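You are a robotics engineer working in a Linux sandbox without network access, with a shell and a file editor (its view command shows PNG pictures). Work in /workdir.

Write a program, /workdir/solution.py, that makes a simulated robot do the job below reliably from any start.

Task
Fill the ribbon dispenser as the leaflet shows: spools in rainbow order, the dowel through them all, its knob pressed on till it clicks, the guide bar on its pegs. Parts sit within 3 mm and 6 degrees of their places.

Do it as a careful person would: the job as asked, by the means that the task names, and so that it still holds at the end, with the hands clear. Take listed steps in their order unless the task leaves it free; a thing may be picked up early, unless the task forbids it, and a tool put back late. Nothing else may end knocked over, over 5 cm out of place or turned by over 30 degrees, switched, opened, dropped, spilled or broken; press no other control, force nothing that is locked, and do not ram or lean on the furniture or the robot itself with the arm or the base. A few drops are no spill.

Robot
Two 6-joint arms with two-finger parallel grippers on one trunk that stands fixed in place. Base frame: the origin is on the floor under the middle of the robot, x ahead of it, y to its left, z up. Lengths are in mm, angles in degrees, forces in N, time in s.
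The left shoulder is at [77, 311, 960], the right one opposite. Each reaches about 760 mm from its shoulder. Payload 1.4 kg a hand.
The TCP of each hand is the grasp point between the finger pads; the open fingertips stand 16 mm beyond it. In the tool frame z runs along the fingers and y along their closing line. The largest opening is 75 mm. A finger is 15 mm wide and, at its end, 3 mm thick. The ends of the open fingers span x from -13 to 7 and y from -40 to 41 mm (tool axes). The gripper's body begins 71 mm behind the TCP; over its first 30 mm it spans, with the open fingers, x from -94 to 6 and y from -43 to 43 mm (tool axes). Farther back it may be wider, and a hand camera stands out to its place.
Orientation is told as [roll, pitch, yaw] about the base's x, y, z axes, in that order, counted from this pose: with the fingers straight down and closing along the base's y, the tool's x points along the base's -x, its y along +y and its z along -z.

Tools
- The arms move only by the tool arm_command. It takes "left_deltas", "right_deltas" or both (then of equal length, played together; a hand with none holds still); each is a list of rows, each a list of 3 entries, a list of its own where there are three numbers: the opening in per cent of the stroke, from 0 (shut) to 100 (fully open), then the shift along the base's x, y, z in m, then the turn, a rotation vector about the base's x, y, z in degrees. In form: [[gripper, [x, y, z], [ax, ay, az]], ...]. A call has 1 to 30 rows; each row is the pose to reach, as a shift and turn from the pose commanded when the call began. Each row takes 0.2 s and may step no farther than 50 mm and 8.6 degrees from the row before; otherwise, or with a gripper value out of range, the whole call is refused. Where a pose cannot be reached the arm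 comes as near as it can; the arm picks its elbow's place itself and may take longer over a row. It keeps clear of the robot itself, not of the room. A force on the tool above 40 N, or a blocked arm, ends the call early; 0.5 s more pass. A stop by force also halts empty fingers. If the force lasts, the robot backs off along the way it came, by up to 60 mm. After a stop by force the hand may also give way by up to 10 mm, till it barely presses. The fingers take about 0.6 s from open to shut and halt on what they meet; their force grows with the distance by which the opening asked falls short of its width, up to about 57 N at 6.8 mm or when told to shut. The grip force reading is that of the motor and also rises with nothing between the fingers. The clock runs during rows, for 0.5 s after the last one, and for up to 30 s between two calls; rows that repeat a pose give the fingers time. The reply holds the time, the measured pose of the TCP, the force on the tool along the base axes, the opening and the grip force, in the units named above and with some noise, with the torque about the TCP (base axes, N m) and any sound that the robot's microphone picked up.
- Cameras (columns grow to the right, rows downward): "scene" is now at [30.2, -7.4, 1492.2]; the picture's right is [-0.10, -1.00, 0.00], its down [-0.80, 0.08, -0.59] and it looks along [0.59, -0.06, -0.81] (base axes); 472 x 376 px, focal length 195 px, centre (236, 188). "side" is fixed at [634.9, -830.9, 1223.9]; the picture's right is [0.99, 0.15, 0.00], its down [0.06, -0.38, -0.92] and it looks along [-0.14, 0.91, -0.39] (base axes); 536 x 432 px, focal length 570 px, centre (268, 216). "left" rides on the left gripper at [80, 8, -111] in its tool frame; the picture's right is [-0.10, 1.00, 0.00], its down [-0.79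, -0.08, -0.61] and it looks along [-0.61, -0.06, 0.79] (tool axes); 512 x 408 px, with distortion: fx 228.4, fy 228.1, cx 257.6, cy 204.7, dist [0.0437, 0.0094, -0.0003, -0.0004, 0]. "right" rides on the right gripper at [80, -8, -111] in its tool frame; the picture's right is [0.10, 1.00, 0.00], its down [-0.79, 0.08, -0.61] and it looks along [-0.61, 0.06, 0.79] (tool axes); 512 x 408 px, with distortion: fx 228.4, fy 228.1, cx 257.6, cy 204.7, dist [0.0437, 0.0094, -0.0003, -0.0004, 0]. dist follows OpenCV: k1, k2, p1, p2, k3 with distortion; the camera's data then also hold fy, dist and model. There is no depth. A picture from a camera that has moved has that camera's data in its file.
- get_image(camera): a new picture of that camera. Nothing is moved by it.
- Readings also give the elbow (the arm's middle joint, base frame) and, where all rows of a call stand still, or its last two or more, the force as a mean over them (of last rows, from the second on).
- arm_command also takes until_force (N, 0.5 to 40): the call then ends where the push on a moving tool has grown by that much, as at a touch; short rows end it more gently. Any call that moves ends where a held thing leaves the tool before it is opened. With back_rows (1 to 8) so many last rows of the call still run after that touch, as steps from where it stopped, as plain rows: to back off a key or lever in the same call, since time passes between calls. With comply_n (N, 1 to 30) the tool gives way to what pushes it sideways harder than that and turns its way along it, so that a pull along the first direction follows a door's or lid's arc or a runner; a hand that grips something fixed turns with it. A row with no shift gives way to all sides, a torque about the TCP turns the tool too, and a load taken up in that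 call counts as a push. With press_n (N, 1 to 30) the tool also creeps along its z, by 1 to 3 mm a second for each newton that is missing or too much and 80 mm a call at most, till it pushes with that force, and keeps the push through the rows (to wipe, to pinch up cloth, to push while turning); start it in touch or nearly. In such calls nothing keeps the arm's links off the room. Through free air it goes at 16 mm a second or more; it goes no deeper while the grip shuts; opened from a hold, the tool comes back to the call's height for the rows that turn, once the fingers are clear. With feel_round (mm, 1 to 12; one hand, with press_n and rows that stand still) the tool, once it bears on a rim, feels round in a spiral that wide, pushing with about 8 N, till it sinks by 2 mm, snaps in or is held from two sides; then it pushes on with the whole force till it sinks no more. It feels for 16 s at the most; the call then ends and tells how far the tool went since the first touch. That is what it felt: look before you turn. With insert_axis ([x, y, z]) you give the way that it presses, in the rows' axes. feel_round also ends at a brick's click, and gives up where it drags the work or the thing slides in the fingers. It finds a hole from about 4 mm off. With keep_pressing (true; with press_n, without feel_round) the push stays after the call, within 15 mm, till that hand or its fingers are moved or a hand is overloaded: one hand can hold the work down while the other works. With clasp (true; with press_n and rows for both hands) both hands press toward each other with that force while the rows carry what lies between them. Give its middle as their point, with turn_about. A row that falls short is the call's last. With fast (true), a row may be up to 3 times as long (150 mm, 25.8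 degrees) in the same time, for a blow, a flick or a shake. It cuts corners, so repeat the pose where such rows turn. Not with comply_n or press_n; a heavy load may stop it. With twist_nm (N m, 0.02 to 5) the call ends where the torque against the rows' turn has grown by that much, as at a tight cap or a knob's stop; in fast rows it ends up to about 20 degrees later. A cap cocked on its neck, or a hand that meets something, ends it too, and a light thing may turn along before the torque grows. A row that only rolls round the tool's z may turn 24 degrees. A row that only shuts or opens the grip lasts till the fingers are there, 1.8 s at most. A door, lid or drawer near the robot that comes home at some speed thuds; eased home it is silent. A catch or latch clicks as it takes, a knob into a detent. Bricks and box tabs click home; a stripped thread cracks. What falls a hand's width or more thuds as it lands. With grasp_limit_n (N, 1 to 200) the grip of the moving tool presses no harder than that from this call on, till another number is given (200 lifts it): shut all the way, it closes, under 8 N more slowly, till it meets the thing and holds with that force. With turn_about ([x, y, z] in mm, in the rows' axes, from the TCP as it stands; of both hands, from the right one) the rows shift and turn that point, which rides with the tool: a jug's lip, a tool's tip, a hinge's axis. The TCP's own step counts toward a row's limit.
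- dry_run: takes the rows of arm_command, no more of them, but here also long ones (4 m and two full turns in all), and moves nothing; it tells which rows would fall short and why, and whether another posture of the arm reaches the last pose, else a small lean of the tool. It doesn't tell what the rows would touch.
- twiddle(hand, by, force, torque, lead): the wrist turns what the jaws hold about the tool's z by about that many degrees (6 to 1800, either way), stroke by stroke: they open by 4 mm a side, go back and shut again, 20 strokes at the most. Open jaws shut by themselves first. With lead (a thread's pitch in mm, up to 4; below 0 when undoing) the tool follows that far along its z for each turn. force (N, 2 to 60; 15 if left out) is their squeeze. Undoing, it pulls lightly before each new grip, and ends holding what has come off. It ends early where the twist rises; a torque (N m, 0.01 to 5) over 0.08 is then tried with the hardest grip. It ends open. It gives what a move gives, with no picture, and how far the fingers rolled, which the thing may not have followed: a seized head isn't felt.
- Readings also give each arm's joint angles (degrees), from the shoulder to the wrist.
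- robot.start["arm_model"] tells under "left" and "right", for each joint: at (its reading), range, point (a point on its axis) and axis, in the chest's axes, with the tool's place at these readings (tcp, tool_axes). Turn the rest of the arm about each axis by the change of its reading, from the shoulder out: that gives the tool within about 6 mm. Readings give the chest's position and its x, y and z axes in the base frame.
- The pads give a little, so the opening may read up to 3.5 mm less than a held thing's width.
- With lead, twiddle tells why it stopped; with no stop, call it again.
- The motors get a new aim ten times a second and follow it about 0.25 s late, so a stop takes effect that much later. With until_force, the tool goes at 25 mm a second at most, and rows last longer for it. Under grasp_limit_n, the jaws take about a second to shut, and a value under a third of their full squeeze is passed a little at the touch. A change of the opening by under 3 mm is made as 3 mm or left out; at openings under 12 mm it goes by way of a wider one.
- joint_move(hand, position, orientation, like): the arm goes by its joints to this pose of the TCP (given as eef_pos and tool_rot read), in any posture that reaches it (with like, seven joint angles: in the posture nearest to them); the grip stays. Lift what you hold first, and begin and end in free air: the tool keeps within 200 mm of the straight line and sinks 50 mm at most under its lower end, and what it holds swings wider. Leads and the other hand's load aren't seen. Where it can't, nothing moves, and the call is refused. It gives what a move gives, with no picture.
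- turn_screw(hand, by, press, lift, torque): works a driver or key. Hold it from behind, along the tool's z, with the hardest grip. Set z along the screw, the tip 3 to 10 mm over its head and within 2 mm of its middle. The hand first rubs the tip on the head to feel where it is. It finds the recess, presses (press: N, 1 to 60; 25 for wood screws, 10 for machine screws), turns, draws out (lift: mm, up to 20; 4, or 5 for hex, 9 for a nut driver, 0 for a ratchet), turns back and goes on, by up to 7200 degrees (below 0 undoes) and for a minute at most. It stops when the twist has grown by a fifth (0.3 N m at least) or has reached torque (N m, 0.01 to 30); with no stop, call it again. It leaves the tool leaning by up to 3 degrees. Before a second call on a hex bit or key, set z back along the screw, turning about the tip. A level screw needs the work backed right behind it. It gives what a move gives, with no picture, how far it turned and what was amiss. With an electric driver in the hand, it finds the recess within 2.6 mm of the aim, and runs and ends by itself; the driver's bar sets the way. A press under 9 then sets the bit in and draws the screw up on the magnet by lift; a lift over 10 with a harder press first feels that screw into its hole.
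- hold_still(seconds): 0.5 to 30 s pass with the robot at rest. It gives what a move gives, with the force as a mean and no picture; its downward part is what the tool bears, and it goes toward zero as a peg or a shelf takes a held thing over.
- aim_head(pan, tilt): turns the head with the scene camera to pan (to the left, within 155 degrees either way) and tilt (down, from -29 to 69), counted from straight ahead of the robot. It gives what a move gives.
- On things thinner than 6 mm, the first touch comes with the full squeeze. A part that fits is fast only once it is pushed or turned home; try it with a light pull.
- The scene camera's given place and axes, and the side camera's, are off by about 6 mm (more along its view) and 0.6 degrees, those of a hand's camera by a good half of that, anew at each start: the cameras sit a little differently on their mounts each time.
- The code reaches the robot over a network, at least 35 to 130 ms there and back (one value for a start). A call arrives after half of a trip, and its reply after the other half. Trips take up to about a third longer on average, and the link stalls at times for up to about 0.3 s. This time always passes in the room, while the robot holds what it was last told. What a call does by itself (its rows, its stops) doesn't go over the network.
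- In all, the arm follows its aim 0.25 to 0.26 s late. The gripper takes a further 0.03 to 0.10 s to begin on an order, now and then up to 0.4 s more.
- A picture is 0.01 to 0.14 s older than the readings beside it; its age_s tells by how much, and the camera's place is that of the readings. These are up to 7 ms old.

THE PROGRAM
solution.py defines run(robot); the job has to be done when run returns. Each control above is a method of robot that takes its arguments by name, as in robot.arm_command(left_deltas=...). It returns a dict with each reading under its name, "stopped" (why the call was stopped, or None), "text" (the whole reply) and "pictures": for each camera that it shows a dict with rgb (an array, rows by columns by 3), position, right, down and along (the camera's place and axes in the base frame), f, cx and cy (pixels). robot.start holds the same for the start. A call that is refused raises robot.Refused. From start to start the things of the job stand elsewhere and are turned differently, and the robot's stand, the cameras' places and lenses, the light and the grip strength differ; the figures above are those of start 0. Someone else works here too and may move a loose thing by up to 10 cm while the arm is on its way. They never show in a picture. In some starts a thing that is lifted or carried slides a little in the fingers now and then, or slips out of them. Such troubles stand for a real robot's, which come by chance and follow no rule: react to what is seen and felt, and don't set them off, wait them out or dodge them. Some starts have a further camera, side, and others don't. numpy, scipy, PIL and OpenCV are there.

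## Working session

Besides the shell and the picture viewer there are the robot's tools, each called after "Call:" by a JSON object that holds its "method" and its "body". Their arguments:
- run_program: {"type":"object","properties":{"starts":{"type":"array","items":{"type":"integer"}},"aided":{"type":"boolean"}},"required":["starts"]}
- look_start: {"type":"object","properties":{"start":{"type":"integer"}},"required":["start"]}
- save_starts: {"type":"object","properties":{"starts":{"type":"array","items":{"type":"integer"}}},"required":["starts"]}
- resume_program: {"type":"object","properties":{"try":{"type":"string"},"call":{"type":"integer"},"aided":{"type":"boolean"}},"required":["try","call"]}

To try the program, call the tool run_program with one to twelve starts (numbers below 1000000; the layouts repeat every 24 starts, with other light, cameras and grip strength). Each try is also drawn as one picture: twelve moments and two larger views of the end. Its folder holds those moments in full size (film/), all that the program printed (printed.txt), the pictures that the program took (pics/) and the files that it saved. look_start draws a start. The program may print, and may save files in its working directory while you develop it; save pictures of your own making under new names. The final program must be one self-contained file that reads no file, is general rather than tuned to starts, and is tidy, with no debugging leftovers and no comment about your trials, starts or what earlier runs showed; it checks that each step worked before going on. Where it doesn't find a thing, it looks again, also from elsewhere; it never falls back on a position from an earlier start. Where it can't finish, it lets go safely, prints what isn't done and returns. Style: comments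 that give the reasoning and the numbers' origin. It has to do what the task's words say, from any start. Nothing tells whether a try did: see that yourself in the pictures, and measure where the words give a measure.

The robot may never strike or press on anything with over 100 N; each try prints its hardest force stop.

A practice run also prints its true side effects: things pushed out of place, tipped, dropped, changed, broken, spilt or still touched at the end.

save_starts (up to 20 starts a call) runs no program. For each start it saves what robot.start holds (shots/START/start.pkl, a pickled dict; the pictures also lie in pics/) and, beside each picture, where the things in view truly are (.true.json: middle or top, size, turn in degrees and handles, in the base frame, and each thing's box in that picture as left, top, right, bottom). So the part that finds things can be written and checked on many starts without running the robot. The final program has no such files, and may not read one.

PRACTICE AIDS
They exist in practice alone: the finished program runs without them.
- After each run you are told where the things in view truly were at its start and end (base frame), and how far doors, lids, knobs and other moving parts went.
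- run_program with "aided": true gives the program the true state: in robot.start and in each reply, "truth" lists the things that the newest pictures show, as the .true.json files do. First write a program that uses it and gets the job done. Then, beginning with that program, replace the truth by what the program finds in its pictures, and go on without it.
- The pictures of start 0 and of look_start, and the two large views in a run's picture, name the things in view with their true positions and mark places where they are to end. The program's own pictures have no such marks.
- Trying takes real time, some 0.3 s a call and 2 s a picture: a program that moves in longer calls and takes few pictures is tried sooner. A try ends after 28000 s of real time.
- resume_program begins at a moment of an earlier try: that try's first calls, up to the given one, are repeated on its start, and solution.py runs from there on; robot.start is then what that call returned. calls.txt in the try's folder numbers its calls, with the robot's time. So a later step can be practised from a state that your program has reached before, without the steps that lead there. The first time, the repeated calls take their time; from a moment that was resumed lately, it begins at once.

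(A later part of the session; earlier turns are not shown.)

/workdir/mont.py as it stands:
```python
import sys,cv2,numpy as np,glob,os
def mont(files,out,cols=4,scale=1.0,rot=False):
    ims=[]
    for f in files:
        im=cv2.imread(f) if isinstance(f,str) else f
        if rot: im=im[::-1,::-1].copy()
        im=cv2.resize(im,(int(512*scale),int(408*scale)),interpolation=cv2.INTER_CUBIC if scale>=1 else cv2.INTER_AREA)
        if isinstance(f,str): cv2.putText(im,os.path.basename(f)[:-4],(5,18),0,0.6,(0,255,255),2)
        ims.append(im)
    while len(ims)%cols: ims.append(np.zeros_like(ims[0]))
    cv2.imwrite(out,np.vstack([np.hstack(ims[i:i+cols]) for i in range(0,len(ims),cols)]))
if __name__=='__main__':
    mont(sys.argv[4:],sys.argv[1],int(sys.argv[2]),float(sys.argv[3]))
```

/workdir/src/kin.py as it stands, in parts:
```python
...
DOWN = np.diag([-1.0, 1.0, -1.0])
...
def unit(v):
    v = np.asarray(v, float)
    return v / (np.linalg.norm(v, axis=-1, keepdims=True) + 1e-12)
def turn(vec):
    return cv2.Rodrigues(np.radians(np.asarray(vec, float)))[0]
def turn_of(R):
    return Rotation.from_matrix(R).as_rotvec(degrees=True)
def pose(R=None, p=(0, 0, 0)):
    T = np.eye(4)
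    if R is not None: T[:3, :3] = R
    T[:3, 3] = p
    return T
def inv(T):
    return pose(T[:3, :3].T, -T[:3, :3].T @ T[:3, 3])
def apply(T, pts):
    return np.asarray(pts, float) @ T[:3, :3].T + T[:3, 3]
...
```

View /workdir/pics/m.png

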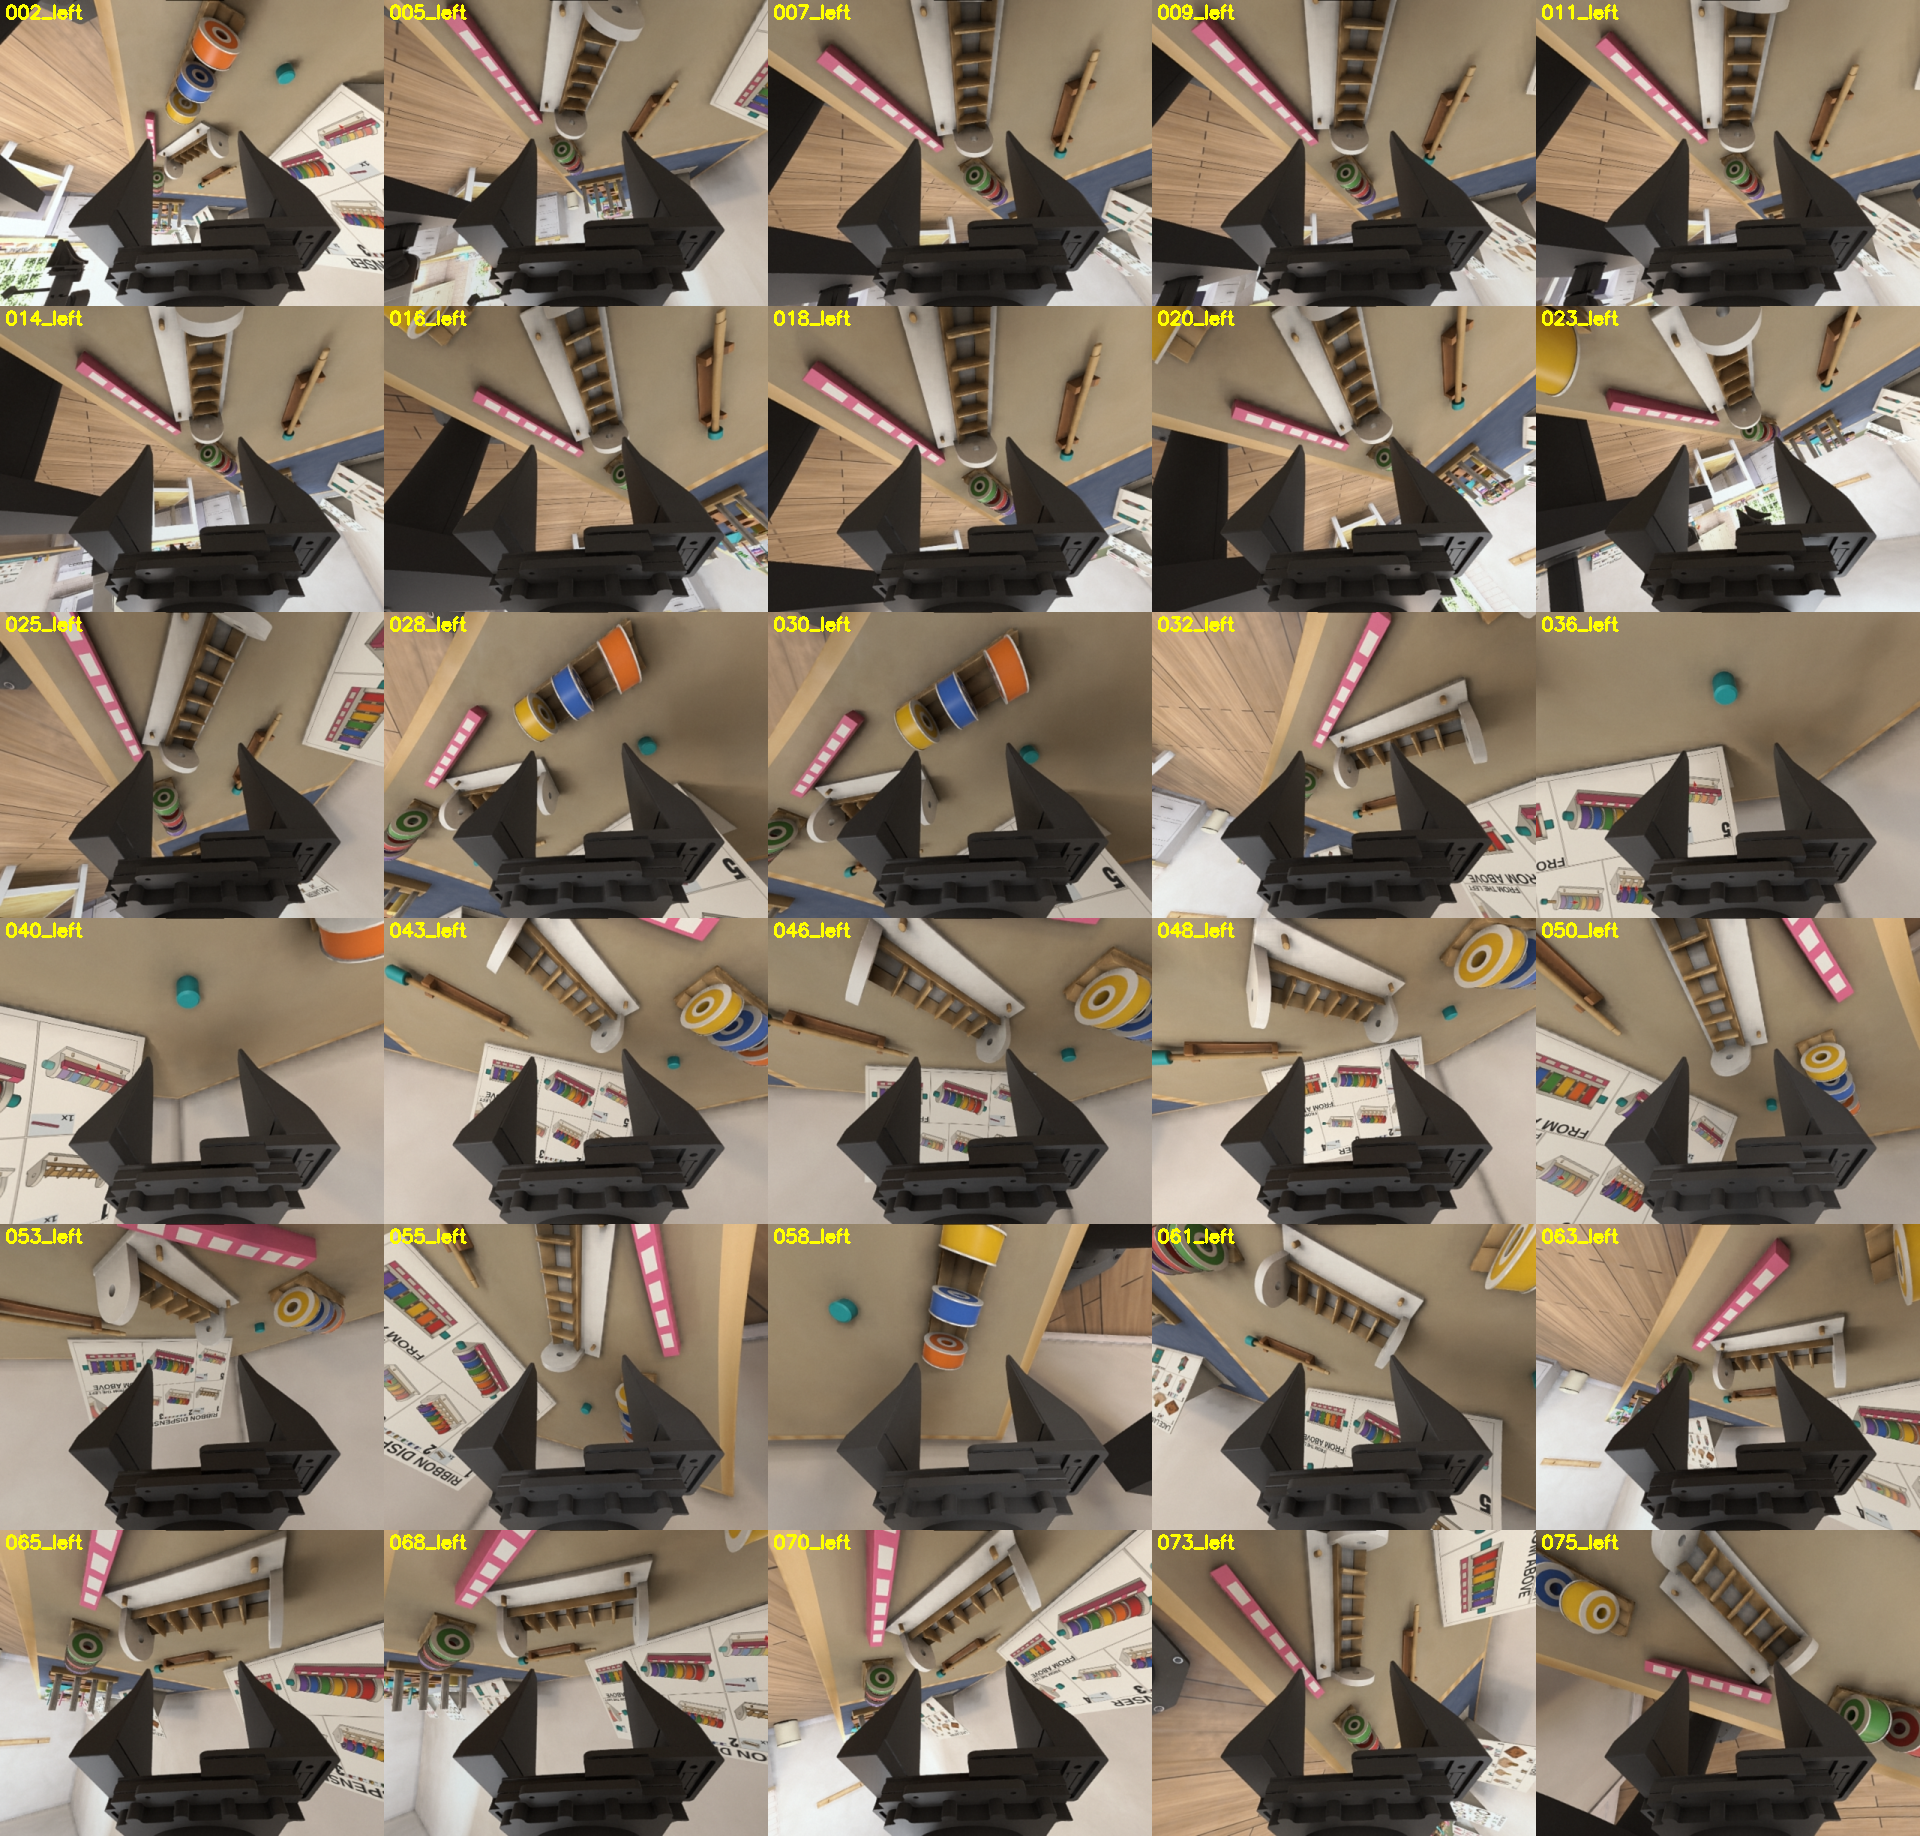

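```bash
cd /workdir; cat > crop.py <<'E'
import sys,cv2,numpy as np
def crop(specs,out,cols=2,W=800,H=560):
    ims=[]
    for f,x,y,w in specs:
        im=cv2.imread(f) if isinstance(f,str) else f
        s=W/w
        M=np.array([[s,0,-x*s+(s-1)/2],[0,s,-y*s+(s-1)/2]])
        ims.append(cv2.warpAffine(im,M,(W,H),flags=cv2.INTER_CUBIC))
    while len(ims)%cols: ims.append(np.zeros_like(ims[0]))
    cv2.imwrite(out,np.vstack([np.hstack(ims[i:i+cols]) for i in range(0,len(ims),cols)]))
E
python3 -c "
from crop import *
P='runs/005_start0/pics/%03d_left.png'
crop([(P%48,110,0,240),(P%65,120,10,280),(P%75,130,0,260),(P%53,100,0,240),(P%18,170,0,320),(P%36,0,170,300)],'pics/m.png')"; P=runs/005_start0/pics; R=($(ls $P/*_right.png | tail -n +2)); python3 mont.py pics/m2.png 6 0.55 ${R[@]:0:36}
```

```text
(no output)
```

View /workdir/pics/m.png

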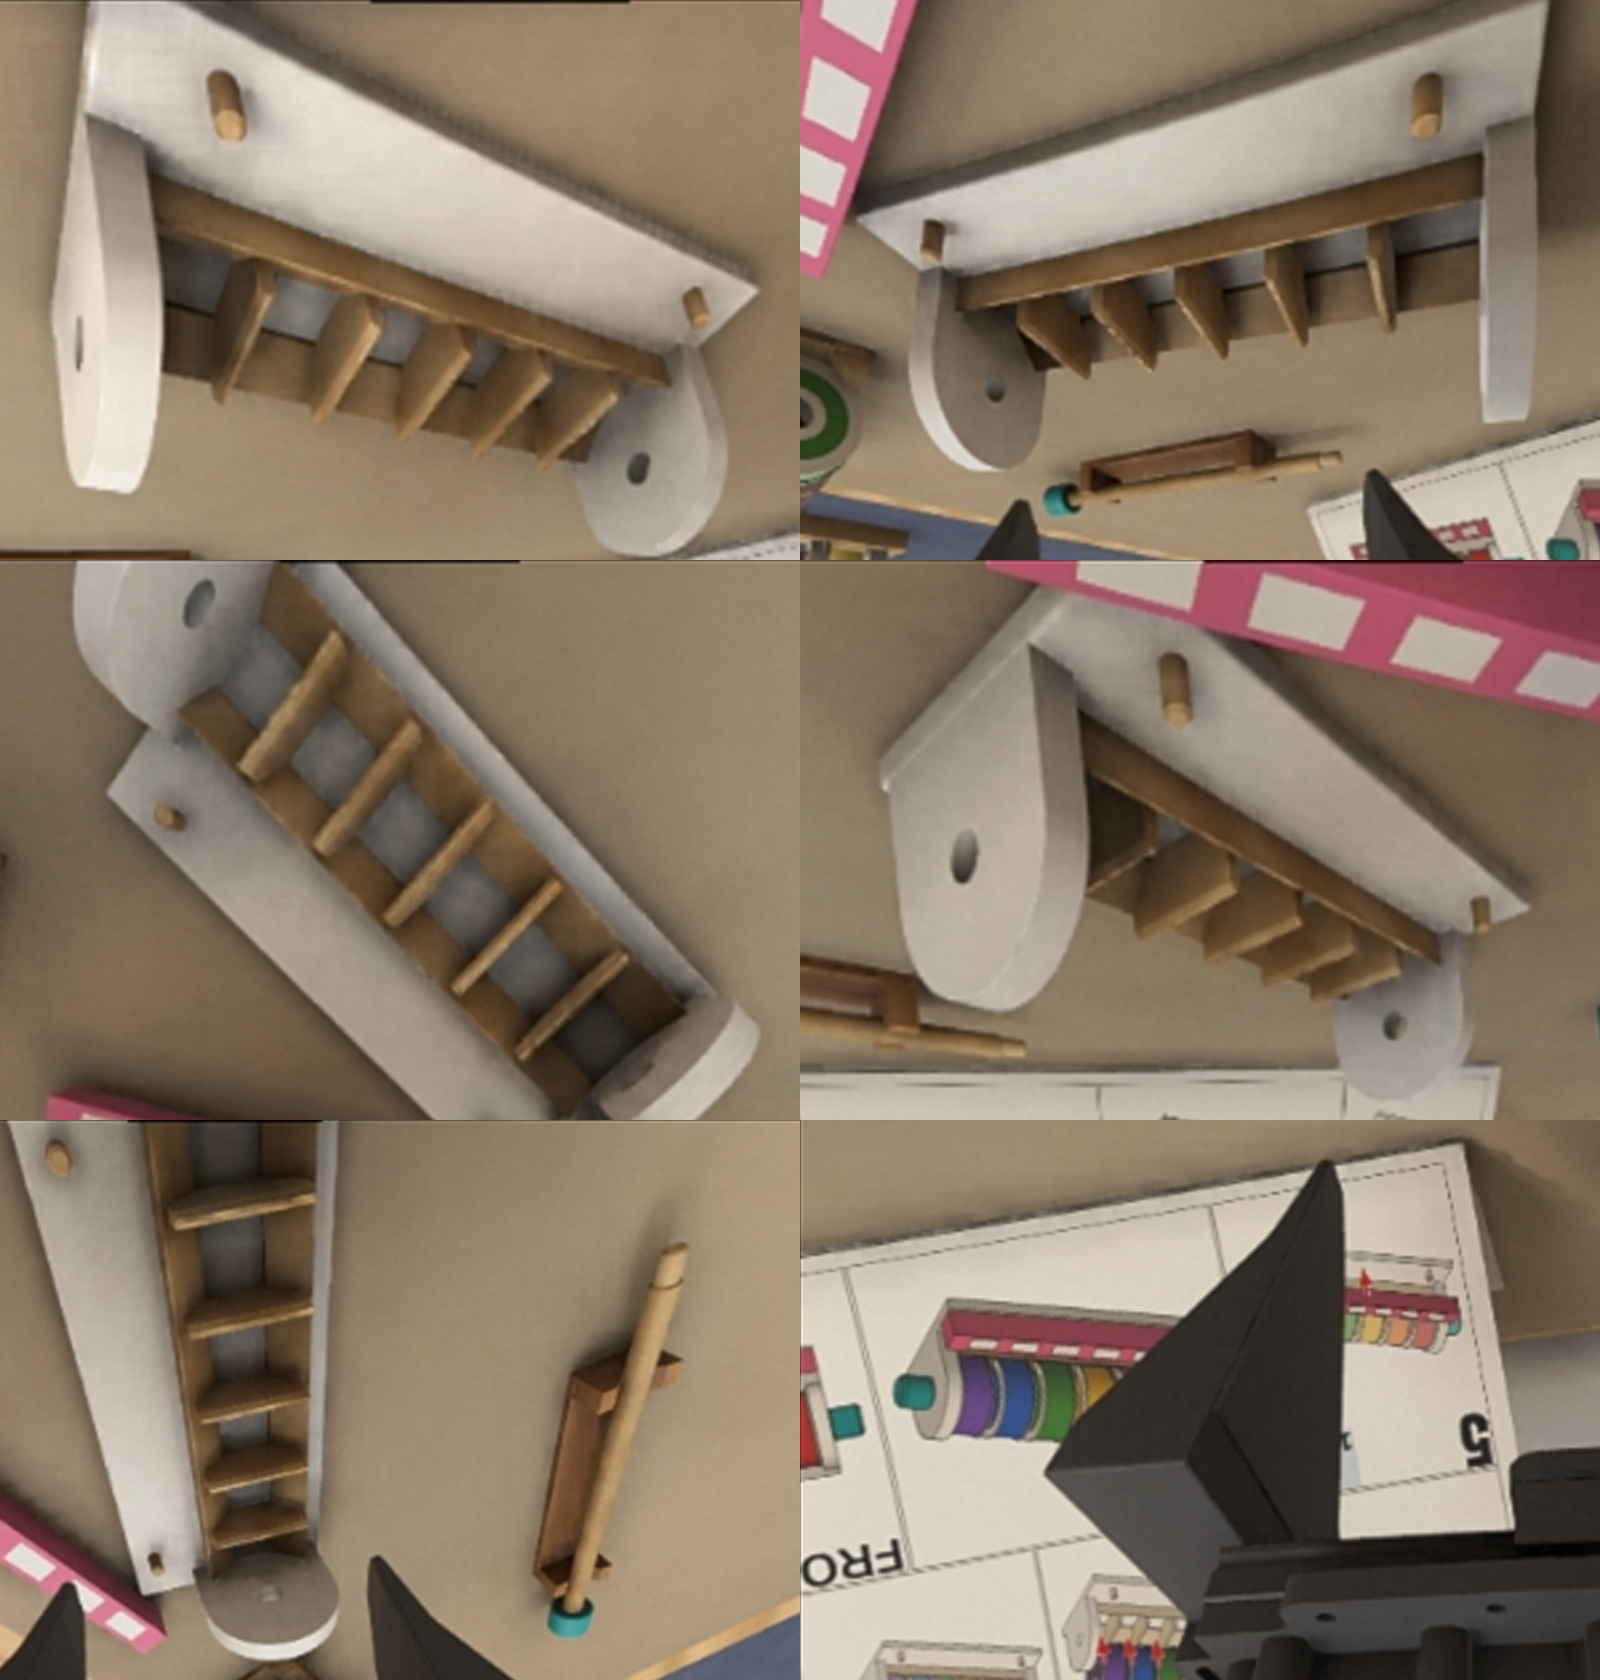

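View /workdir/pics/m2.png

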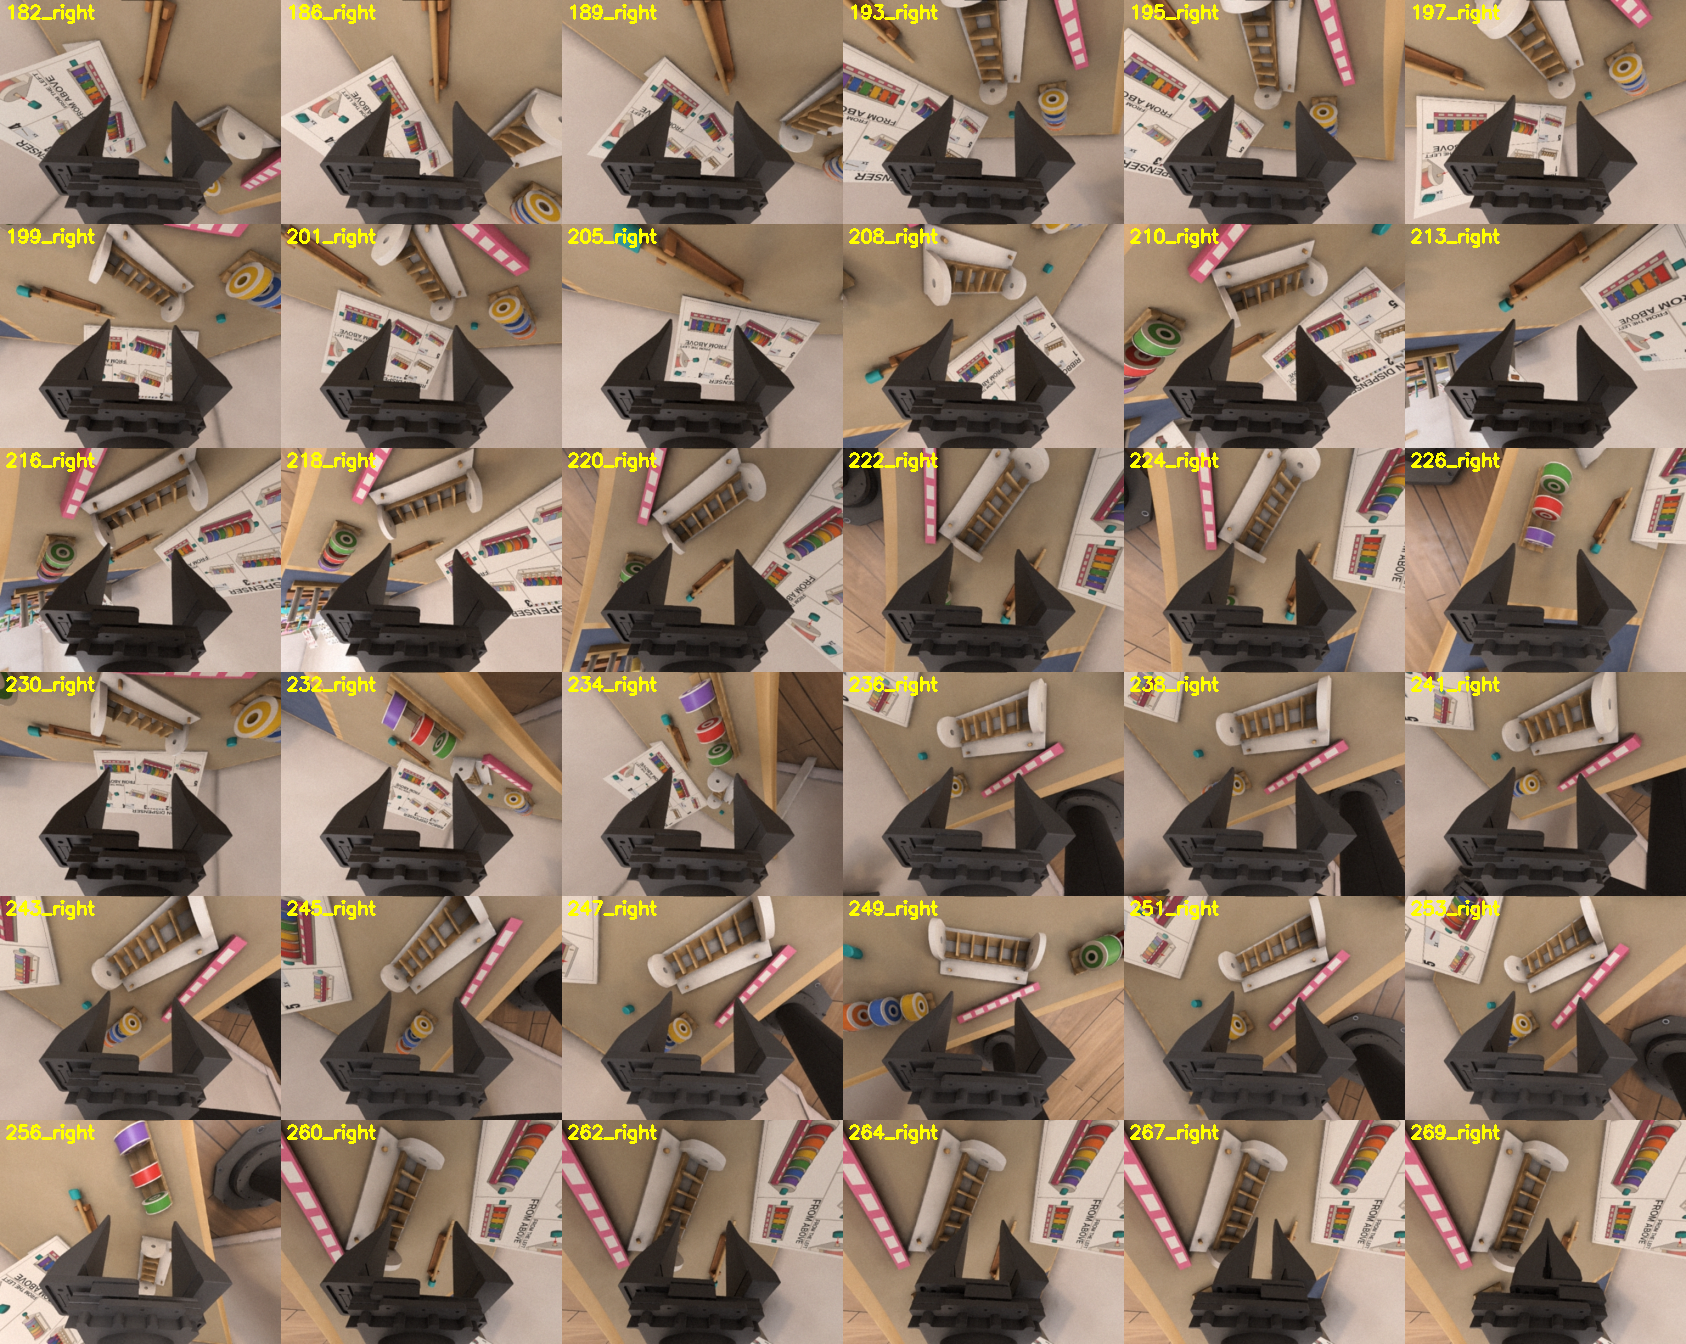

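```bash
cd /workdir && cat > src/geo.py <<'E'
TABLE_Z = 740.0
class Shape:
    """Convex solids (for hiding) and the edges that a picture can show."""
    def __init__(self, step=4.0):
        self.step, self.solids, self.rims, self.tubes = step, [], [], []

    def prism(self, paint, outline, axis, lo, hi, smooth=(), edges=True, counts=None):
        a, b = (axis + 1) % 3, (axis + 2) % 3
        E = np.eye(3)
        pts = np.array([u * E[a] + v * E[b] for u, v in outline])
        nxt = np.roll(pts, -1, 0)
        nrm = unit(np.cross(nxt - pts, E[axis]))
        if nrm[0] @ (pts.mean(0) - pts[0]) > 0: nrm = -nrm
        corners = np.vstack([pts + lo * E[axis], pts + hi * E[axis]])
        self.solids.append((paint, np.vstack([nrm, E[axis], -E[axis]]), np.r_[(nrm * pts).sum(1), hi, -lo], corners))
        if not edges: return self
        for i in range(len(pts)):
            for end, sign in ((lo, -1), (hi, 1)):
                self.line(pts[i] + end * E[axis], nxt[i] + end * E[axis], nrm[i], sign * E[axis])
            if i not in smooth:
                self.line(pts[i] + lo * E[axis], pts[i] + hi * E[axis], nrm[i - 1], nrm[i])
        return self

    def line(self, p, q, n1, n2):
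        n = max(1, int(round(np.linalg.norm(q - p) / self.step)))
        for t in (np.arange(n) + 0.5) / n:
            self.rims.append(np.r_[p + t * (q - p), unit(q - p), n1, n2])

    def box(self, paint, x, y, z, **kw):
        return self.prism(paint, [(x[0], y[0]), (x[1], y[0]), (x[1], y[1]), (x[0], y[1])], 2, *z, **kw)

    def cylinder(self, paint, axis, centre, r, lo, hi, sides=True, ends=(-1, 1)):
        E = np.eye(3); a, b = E[(axis + 1) % 3], E[(axis + 2) % 3]
        c = centre[0] * a + centre[1] * b
        ang = np.arange(20) * np.pi / 10
        self.prism(paint, np.c_[centre[0] + r * np.cos(ang), centre[1] + r * np.sin(ang)], axis, lo, hi, edges=False)
        n = max(12, int(2 * np.pi * r / self.step))
        for t in np.arange(n) * 2 * np.pi / n:
            out = np.cos(t) * a + np.sin(t) * b
            for sign in ends:
                self.rims.append(np.r_[c + r * out + (hi if sign > 0 else lo) * E[axis], np.cross(E[axis], out), out if sides else sign * E[axis], sign * E[axis]])
        if sides:
            n = max(2, int((hi - lo) / self.step))
            self.tubes += [np.r_[c + (lo + (hi - lo) * (i + 0.5) / n) * E[axis], E[axis], r] for i in range(n)]
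        return self

    def outline(self, eye):
        """Points and directions of the edges that face the eye (given in the shape's frame)."""
        rims = np.array(self.rims)
        to = unit(eye - rims[:, :3])
        keep = np.maximum((to * rims[:, 6:9]).sum(1), (to * rims[:, 9:12]).sum(1)) > 0.03
        pts, dirs, ids = [rims[keep, :3]], [rims[keep, 3:6]], [np.flatnonzero(keep)]
        if self.tubes:
            tb = np.array(self.tubes); c, ax, r = tb[:, :3], tb[:, 3:6], tb[:, 6:]
            v = eye - c; v -= ax * (v * ax).sum(1, keepdims=True)
            cos = np.minimum(r / np.linalg.norm(v, axis=1, keepdims=True), 1); v = unit(v)
            for s in (1, -1):
                pts.append(c + r * (cos * v + s * np.sqrt(1 - cos ** 2) * np.cross(ax, v))); dirs.append(ax)
                ids.append(len(rims) + np.arange(len(tb)) + (s < 0) * len(tb))
        return np.vstack(pts), np.vstack(dirs), np.concatenate(ids)

def cast(eye, rays, scene):
    """Depth, paint, normal and owner of what each ray meets; scene is a list of (shape, pose)."""
    n = len(rays)
    depth = np.where(rays[:, 2] < -1e-3, (TABLE_Z - eye[2]) / np.minimum(rays[:, 2], -1e-3), 5000.0)
    paint = np.full(n, 'table', object); normal = np.tile([0, 0, 1.0], (n, 1)); owner = np.full(n, -1)
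    for k, (shape, T) in enumerate(scene):
        o, d = apply(inv(T), eye), rays @ T[:3, :3]
        for colour, N, b, corners in shape.solids:
            c = corners.mean(0); rad2 = ((corners - c) ** 2).sum(1).max()
            near = np.flatnonzero(((c - o) ** 2).sum() - (d @ (c - o)) ** 2 < rad2)
            if not len(near): continue
            dn = d[near] @ N.T; t = (b - N @ o) / np.where(np.abs(dn) < 1e-9, 1e-9, dn)
            enter = np.where(dn < 0, t, -1e9); face = enter.argmax(1); t0 = enter.max(1)
            hit = (t0 < np.where(dn >= 0, t, 1e9).min(1)) & (t0 > 0) & (t0 < depth[near])
            i = near[hit]
            depth[i], paint[i], normal[i], owner[i] = t0[hit], colour, N[face[hit]] @ T[:3, :3].T, k
    return depth, paint, normal, owner

class Picture:
    def __init__(self, data):
        self.rgb = data['rgb']; self.h, self.w = self.rgb.shape[:2]
        self.K = np.array([[data['f'], 0, data['cx'] - PIX], [0, data.get('fy', data['f']), data['cy'] - PIX], [0, 0, 1]])
        self.dist = np.array(data.get('dist', np.zeros(5)), float)
        R = np.column_stack([data['right'], data['down'], data['along']])
        self.told = pose(Rotation.from_matrix(R).as_matrix(), data['position'])
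    def project(self, cam, pts):
        p = apply(inv(cam), pts); z = np.maximum(p[..., 2], 1.0)
        x, y = np.clip(p[..., 0] / z, -3, 3), np.clip(p[..., 1] / z, -3, 3)
        k1, k2, p1, p2, k3 = self.dist; r2 = x * x + y * y; g = 1 + r2 * (k1 + r2 * (k2 + r2 * k3))
        xd = x * g + 2 * p1 * x * y + p2 * (r2 + 2 * x * x); yd = y * g + p1 * (r2 + 2 * y * y) + 2 * p2 * x * y
        return np.stack([self.K[0, 0] * xd + self.K[0, 2], self.K[1, 1] * yd + self.K[1, 2]], -1)
    def rays(self, cam, uv):
        xy = cv2.undistortPoints(np.asarray(uv, float).reshape(-1, 1, 2), self.K, self.dist).reshape(-1, 2)
        return unit(np.c_[xy, np.ones(len(xy))]) @ cam[:3, :3].T
def sample(img, uv):
    uv = np.asarray(uv, np.float32); flat = uv.reshape(-1, 2); n = len(flat)
    flat = np.vstack([flat, np.zeros((-n % 256, 2), np.float32)]).reshape(-1, 256, 2)
    out = cv2.remap(img, flat, None, cv2.INTER_LINEAR, borderMode=cv2.BORDER_REPLICATE)
    return out.reshape(-1, *img.shape[2:])[:n].reshape(*uv.shape[:-1], *img.shape[2:])
PIX = 0.5
E
cat > dev.py <<'E'
import sys,pickle,json
exec(open('/workdir/src/kin.py').read()); exec(open('/workdir/src/geo.py').read())
np.set_printoptions(precision=2,suppress=True,linewidth=170)
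from crop import crop
def Tof(r,h): return pose(Rotation.from_euler('xyz', r[h + '_tool_rot'], degrees=True).as_matrix() @ DOWN, r[h + '_eef_pos'])
def load(run):
    log=pickle.load(open(f'runs/{run}/log.pkl','rb')); out=[]; last=None
    for n,kw,r in log:
        if 'left_eef_pos' in r: last=r
        if n=='get_image':
            c=kw['camera']; p=Picture(r['pictures'][c]); p.cam=c; p.r=last; p.truth=r.get('truth'); out.append(p)
    return out
E
cat > t.py <<'E'
from dev import *
P=load('005_start0')
for p in P[::9]:
    M=inv(Tof(p.r,p.cam))@p.told; print(p.cam,M[:3,3],turn_of(M[:3,:3]), M[:3,:3].T.ravel().round(4).tolist())
p=P[16]
rgb=p.rgb.astype(np.float32)+4
L=np.log(rgb); c1=L[...,0]-L[...,2]; c2=L[...,1]-(L[...,0]+L[...,2])/2
def g(a,lo,hi): return cv2.cvtColor(np.clip((a-lo)/(hi-lo)*255,0,255).astype(np.uint8),cv2.COLOR_GRAY2BGR)
q=P[37+12]
L2=np.log(q.rgb.astype(np.float32)+4)
crop([(p.rgb[...,::-1].copy(),110,0,280),(g(c1,-0.1,1),110,0,280),(q.rgb[...,::-1].copy(),110,0,280),(g(L2[...,0]-L2[...,2],-0.1,1),110,0,280)],'pics/m.png',W=700,H=450)
E
python3 t.py
```

```text
left [  80.58    7.84 -111.41] [-28.43 -31.43  91.79] [-0.0983, 0.9952, 0.0006, -0.7867, -0.0773, -0.6125, -0.6095, -0.0607, 0.7905]
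left [  80.4     7.7  -111.15] [-28.48 -31.32  91.81] [-0.0979, 0.9952, -0.0011, -0.7871, -0.0781, -0.6118, -0.609, -0.0591, 0.791]
left [  80.77    8.3  -111.01] [-28.39 -31.44  91.77] [-0.0981, 0.9952, 0.0012, -0.7869, -0.0768, -0.6123, -0.6093, -0.061, 0.7906]
left [  80.23    8.12 -111.24] [-28.48 -31.42  91.81] [-0.0985, 0.9951, -0.0001, -0.7864, -0.0779, -0.6128, -0.6099, -0.0603, 0.7902]
left [  80.34    8.14 -111.31] [-28.41 -31.4   91.82] [-0.0985, 0.9951, 0.0003, -0.787, -0.0777, -0.612, -0.609, -0.0605, 0.7908]
right [  80.71   -9.15 -110.53] [-30.62 -27.71  81.1 ] [0.0975, 0.9952, -0.0006, -0.7867, 0.0767, -0.6125, -0.6095, 0.0602, 0.7905]
right [  79.19   -7.83 -111.12] [-30.65 -27.74  81.1 ] [0.0974, 0.9952, -0.0007, -0.7864, 0.0765, -0.613, -0.61, 0.0603, 0.7901]
right [  81.     -7.55 -110.21] [-30.53 -27.66  81.13] [0.0972, 0.9953, -0.0005, -0.7878, 0.0766, -0.6112, -0.6082, 0.0598, 0.7915]
right [  79.57   -7.72 -110.73] [-30.62 -27.77  81.12] [0.0969, 0.9953, -0.0001, -0.7864, 0.0765, -0.613, -0.6101, 0.0595, 0.7901]
```

View /workdir/pics/m.png

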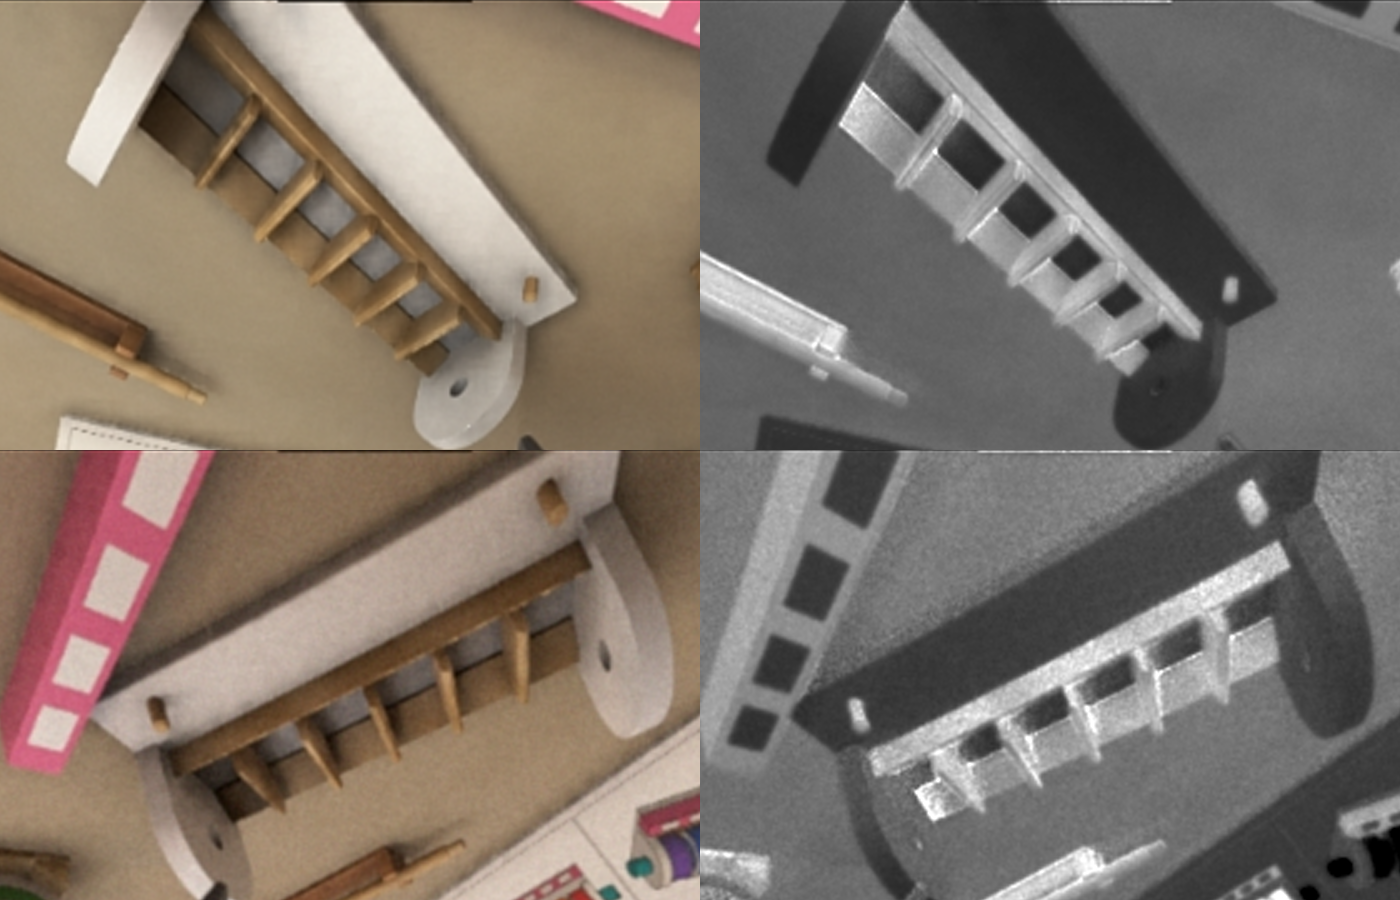

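```bash
cd /workdir && cat > devmodels.py <<'E'
from dev import *
G=dict(tb=6,pin=84,pout=92,pr=27,y0=17,top=67,hz=40,hr=5.5,ro=22,ri=8,rz=19,rzi=6.2,dp=28,dt=1.8,dw=19,dz=24,dz2=27,px=72,py=-34,pr2=3,pz=18,bx=92,by=45,
       sr=27,sw=11,fl=1.3,rr=26,lo=20,li=11,sh=6.5,
       cx=554,cy=48,cyaw=-107)
def cradle(g=G):
    s=Shape(3); y0=g['y0']
    s.box('white',(-g['bx'],g['bx']),(-g['by'],g['by']),(0,g['tb']))
    a=np.linspace(0,np.pi,17); R=g['pr']
    arch=[(y0+R,g['tb'])]+list(zip(y0+R*np.cos(a),g['top']-R+R*np.sin(a)))+[(y0-R,g['tb'])]
    for e in (-1,1):
        lo,hi=sorted((e*g['pin'],e*g['pout']))
        s.prism('white',arch,0,lo,hi,smooth=range(1,18))
        s.cylinder('hole',0,(y0,g['hz']),g['hr'],lo-0.05,hi+0.05,sides=False)
        s.prism('wood',[(y0+e*g['ro'],g['tb']),(y0+e*g['ro'],g['rz']),(y0+e*g['ri'],g['rzi']),(y0+e*g['ri'],g['tb'])],0,-g['pin'],g['pin'])
        s.cylinder('wood',2,(e*g['px'],g['py']),g['pr2'],g['tb'],g['pz'])
    for k in range(-2,3):
        x=k*g['dp'];t=g['dt']
        s.prism('wood',[(g['tb'],x-t),(g['tb'],x+t),(g['dz'],x+t),(g['dz2'],x),(g['dz'],x-t)],1,y0-g['dw'],y0+g['dw'])
    return s
def spool(c,g=G):
    s=Shape(3); w=g['sw']; f=g['fl']
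    s.cylinder(c,0,(0,0),g['rr'],-w+f,w-f)
    for e in (-1,1):
        s.cylinder('white',0,(0,0),g['sr'],*sorted((e*w,e*(w-f))))
        for k,(p,r) in enumerate([(c,g['lo']),('white',g['li']),('hole',g['sh'])]):
            s.cylinder(p,0,(0,0),r,*sorted((e*(w-f),e*(w+0.02*(k+1)))),sides=False,ends=(e,))
    return s
def flat(x,y,yaw,z=0): return pose(turn([0,0,yaw]),[x,y,TABLE_Z+z])
def draw(p,cam,scene,S=2):
    im=cv2.resize(p.rgb[...,::-1],None,fx=S,fy=S,interpolation=cv2.INTER_CUBIC)
    for sh,T in scene:
        eye=cam[:3,3]; pts,dirs,_=sh.outline(apply(inv(T),eye)); W=apply(T,pts)
        d=np.linalg.norm(W-eye,axis=1); dep=cast(eye,unit(W-eye),scene)[0]
        for u in p.project(cam,W[dep>d-1.0]):
            if abs(u).max()<1000: cv2.circle(im,tuple(np.round((u*S+(S-1)/2)*8).astype(int)),6,(0,255,0),-1,cv2.LINE_AA,3)
    return im
E
cat > t.py <<'E'
from devmodels import *
from mont import mont
P=load('005_start0')
sc=[(cradle(),flat(554,48,-107))]
for t in P[0].truth:
    if 'satin' in t['name']: sc.append((spool(t['name'].split()[0]),flat(*t['centre'][:2],t['yaw']+90,34)))
mont([draw(P[i],P[i].told,sc) for i in [4,11,17,25,29,45,49,60,55]],'pics/m.png',3,1.1)
E
python3 t.py
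```

```text
(no output)
```

View /workdir/pics/m.png

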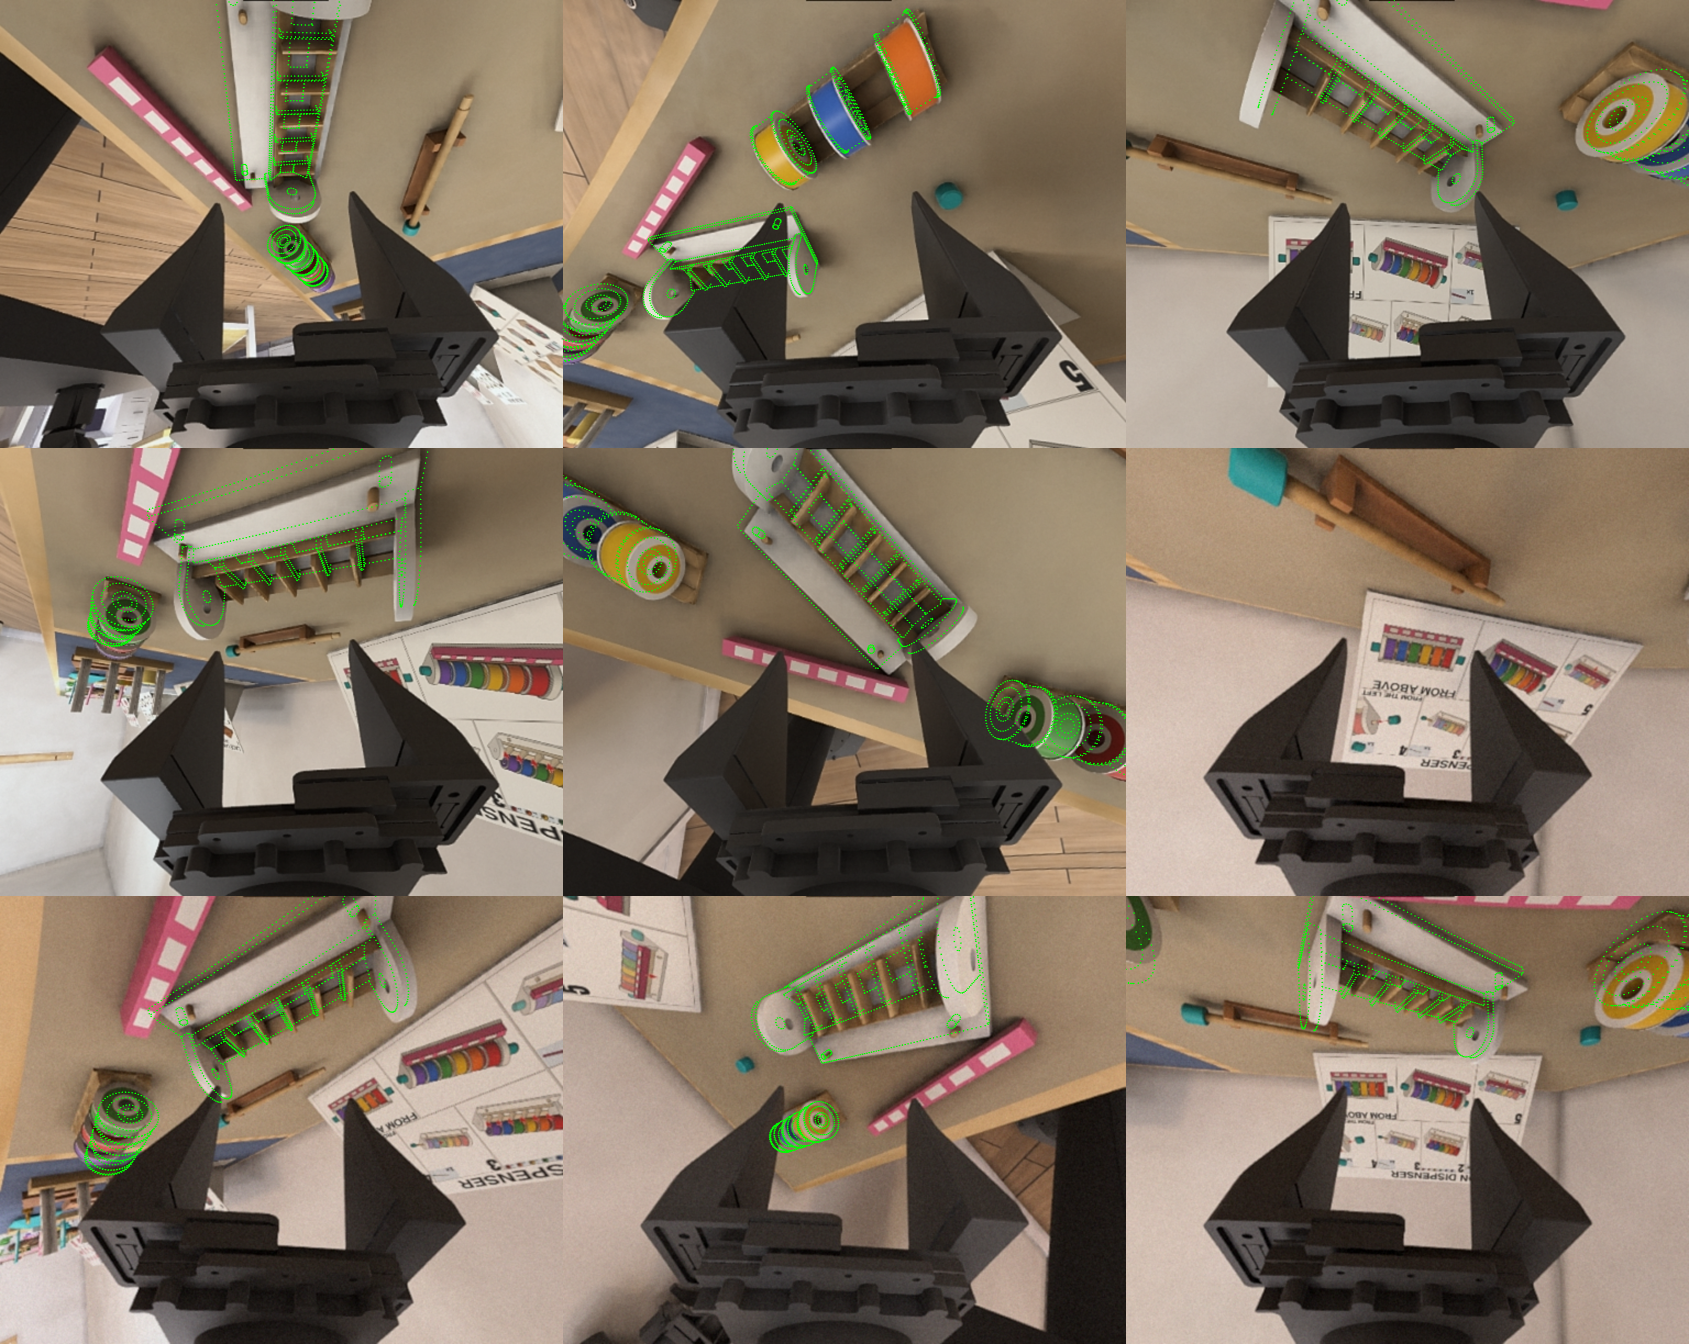

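```bash
cd /workdir && cat > t.py <<'E'
from devmodels import *
def chroma(rgb):
    s=rgb.sum(-1)+12; return np.stack([(rgb[...,0]-rgb[...,2])/s,(2*rgb[...,1]-rgb[...,0]-rgb[...,2])/s/3**.5],-1)
from scipy.cluster.vq import kmeans2
import matplotlib; matplotlib.use('Agg')
E
python3 -c "import matplotlib" ; cat > t.py <<'E'
from devmodels import *
def chroma(rgb):
    s=rgb.sum(-1)+12; return np.stack([(rgb[...,0]-rgb[...,2])/s,(2*rgb[...,1]-rgb[...,0]-rgb[...,2])/s/3**.5],-1)
ims=[]
for s in range(12):
    st=pickle.load(open(f'shots/{s}/start.pkl','rb')); p=Picture(st['pictures']['side'])
    T=json.load(open(f'shots/{s}/pics/000_side.true.json'))['things']
    c=[t for t in T if 'cradle' in t['name']][0]['centre']
    g=np.array([[c[0]+a,c[1]+b,740] for a in range(-100,150,10) for b in range(-200,200,10)])
    tab=np.median(sample(p.rgb.astype(np.float32),p.project(p.told,g)),0)
    rgb=cv2.GaussianBlur(p.rgb.astype(np.float32),(0,0),0.8)*(np.array([150,136,110])/tab)
    m=np.zeros(rgb.shape[:2],bool)
    for t in T:
        if 'box' in t and any(k in t['name'] for k in ['spool','cradle','guide','knob','dowel']): l,u,r,b=t['box']; m[max(u,0):b,max(l,0):r]=1
    C=chroma(rgb); gr=np.hypot(cv2.Sobel(C,-1,1,0),cv2.Sobel(C,-1,0,1)).max(-1); m&=gr<0.35
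    im=np.zeros((420,420,3),np.uint8)
    for v in np.arange(-.8,.81,.2):
        im[int(210-v*250),:]=50; im[:,int(210+v*250)]=50
    im[210,:]=120; im[:,210]=120
    xy=np.clip((C[m]*[250,-250]+210).astype(int),0,419); im[xy[:,1],xy[:,0]]=np.clip(rgb[m][:,::-1]*1.3,0,255)
    ims.append(im); print(s,tab,chroma(tab))
cv2.imwrite('pics/m.png',np.vstack([np.hstack(ims[i:i+4]) for i in (0,4,8)]))
E
python3 t.py
```

```text
0 [164.87 142.37 116.  ] [0.11 0.01]
1 [153.21 117.8   87.94] [ 0.18 -0.01]
2 [173.47 150.71 118.8 ] [0.12 0.01]
3 [151.98 126.14  92.04] [0.16 0.01]
4 [134.81 119.41  98.37] [0.1  0.01]
5 [154.79 128.43 106.  ] [ 0.12 -0.01]
6 [182.68 149.91 117.64] [ 0.14 -0.  ]
7 [177.99 157.51 129.91] [0.1  0.01]
8 [137.66 138.9  126.12] [0.03 0.02]
9 [160.62 135.06 108.36] [0.13 0.  ]
10 [159.35 137.31 111.58] [0.11 0.01]
11 [142.76 119.58  97.32] [ 0.12 -0.  ]Traceback (most recent call last):
  File "<string>", line 1, in <module>
    import matplotlib
ModuleNotFoundError: No module named 'matplotlib'
```

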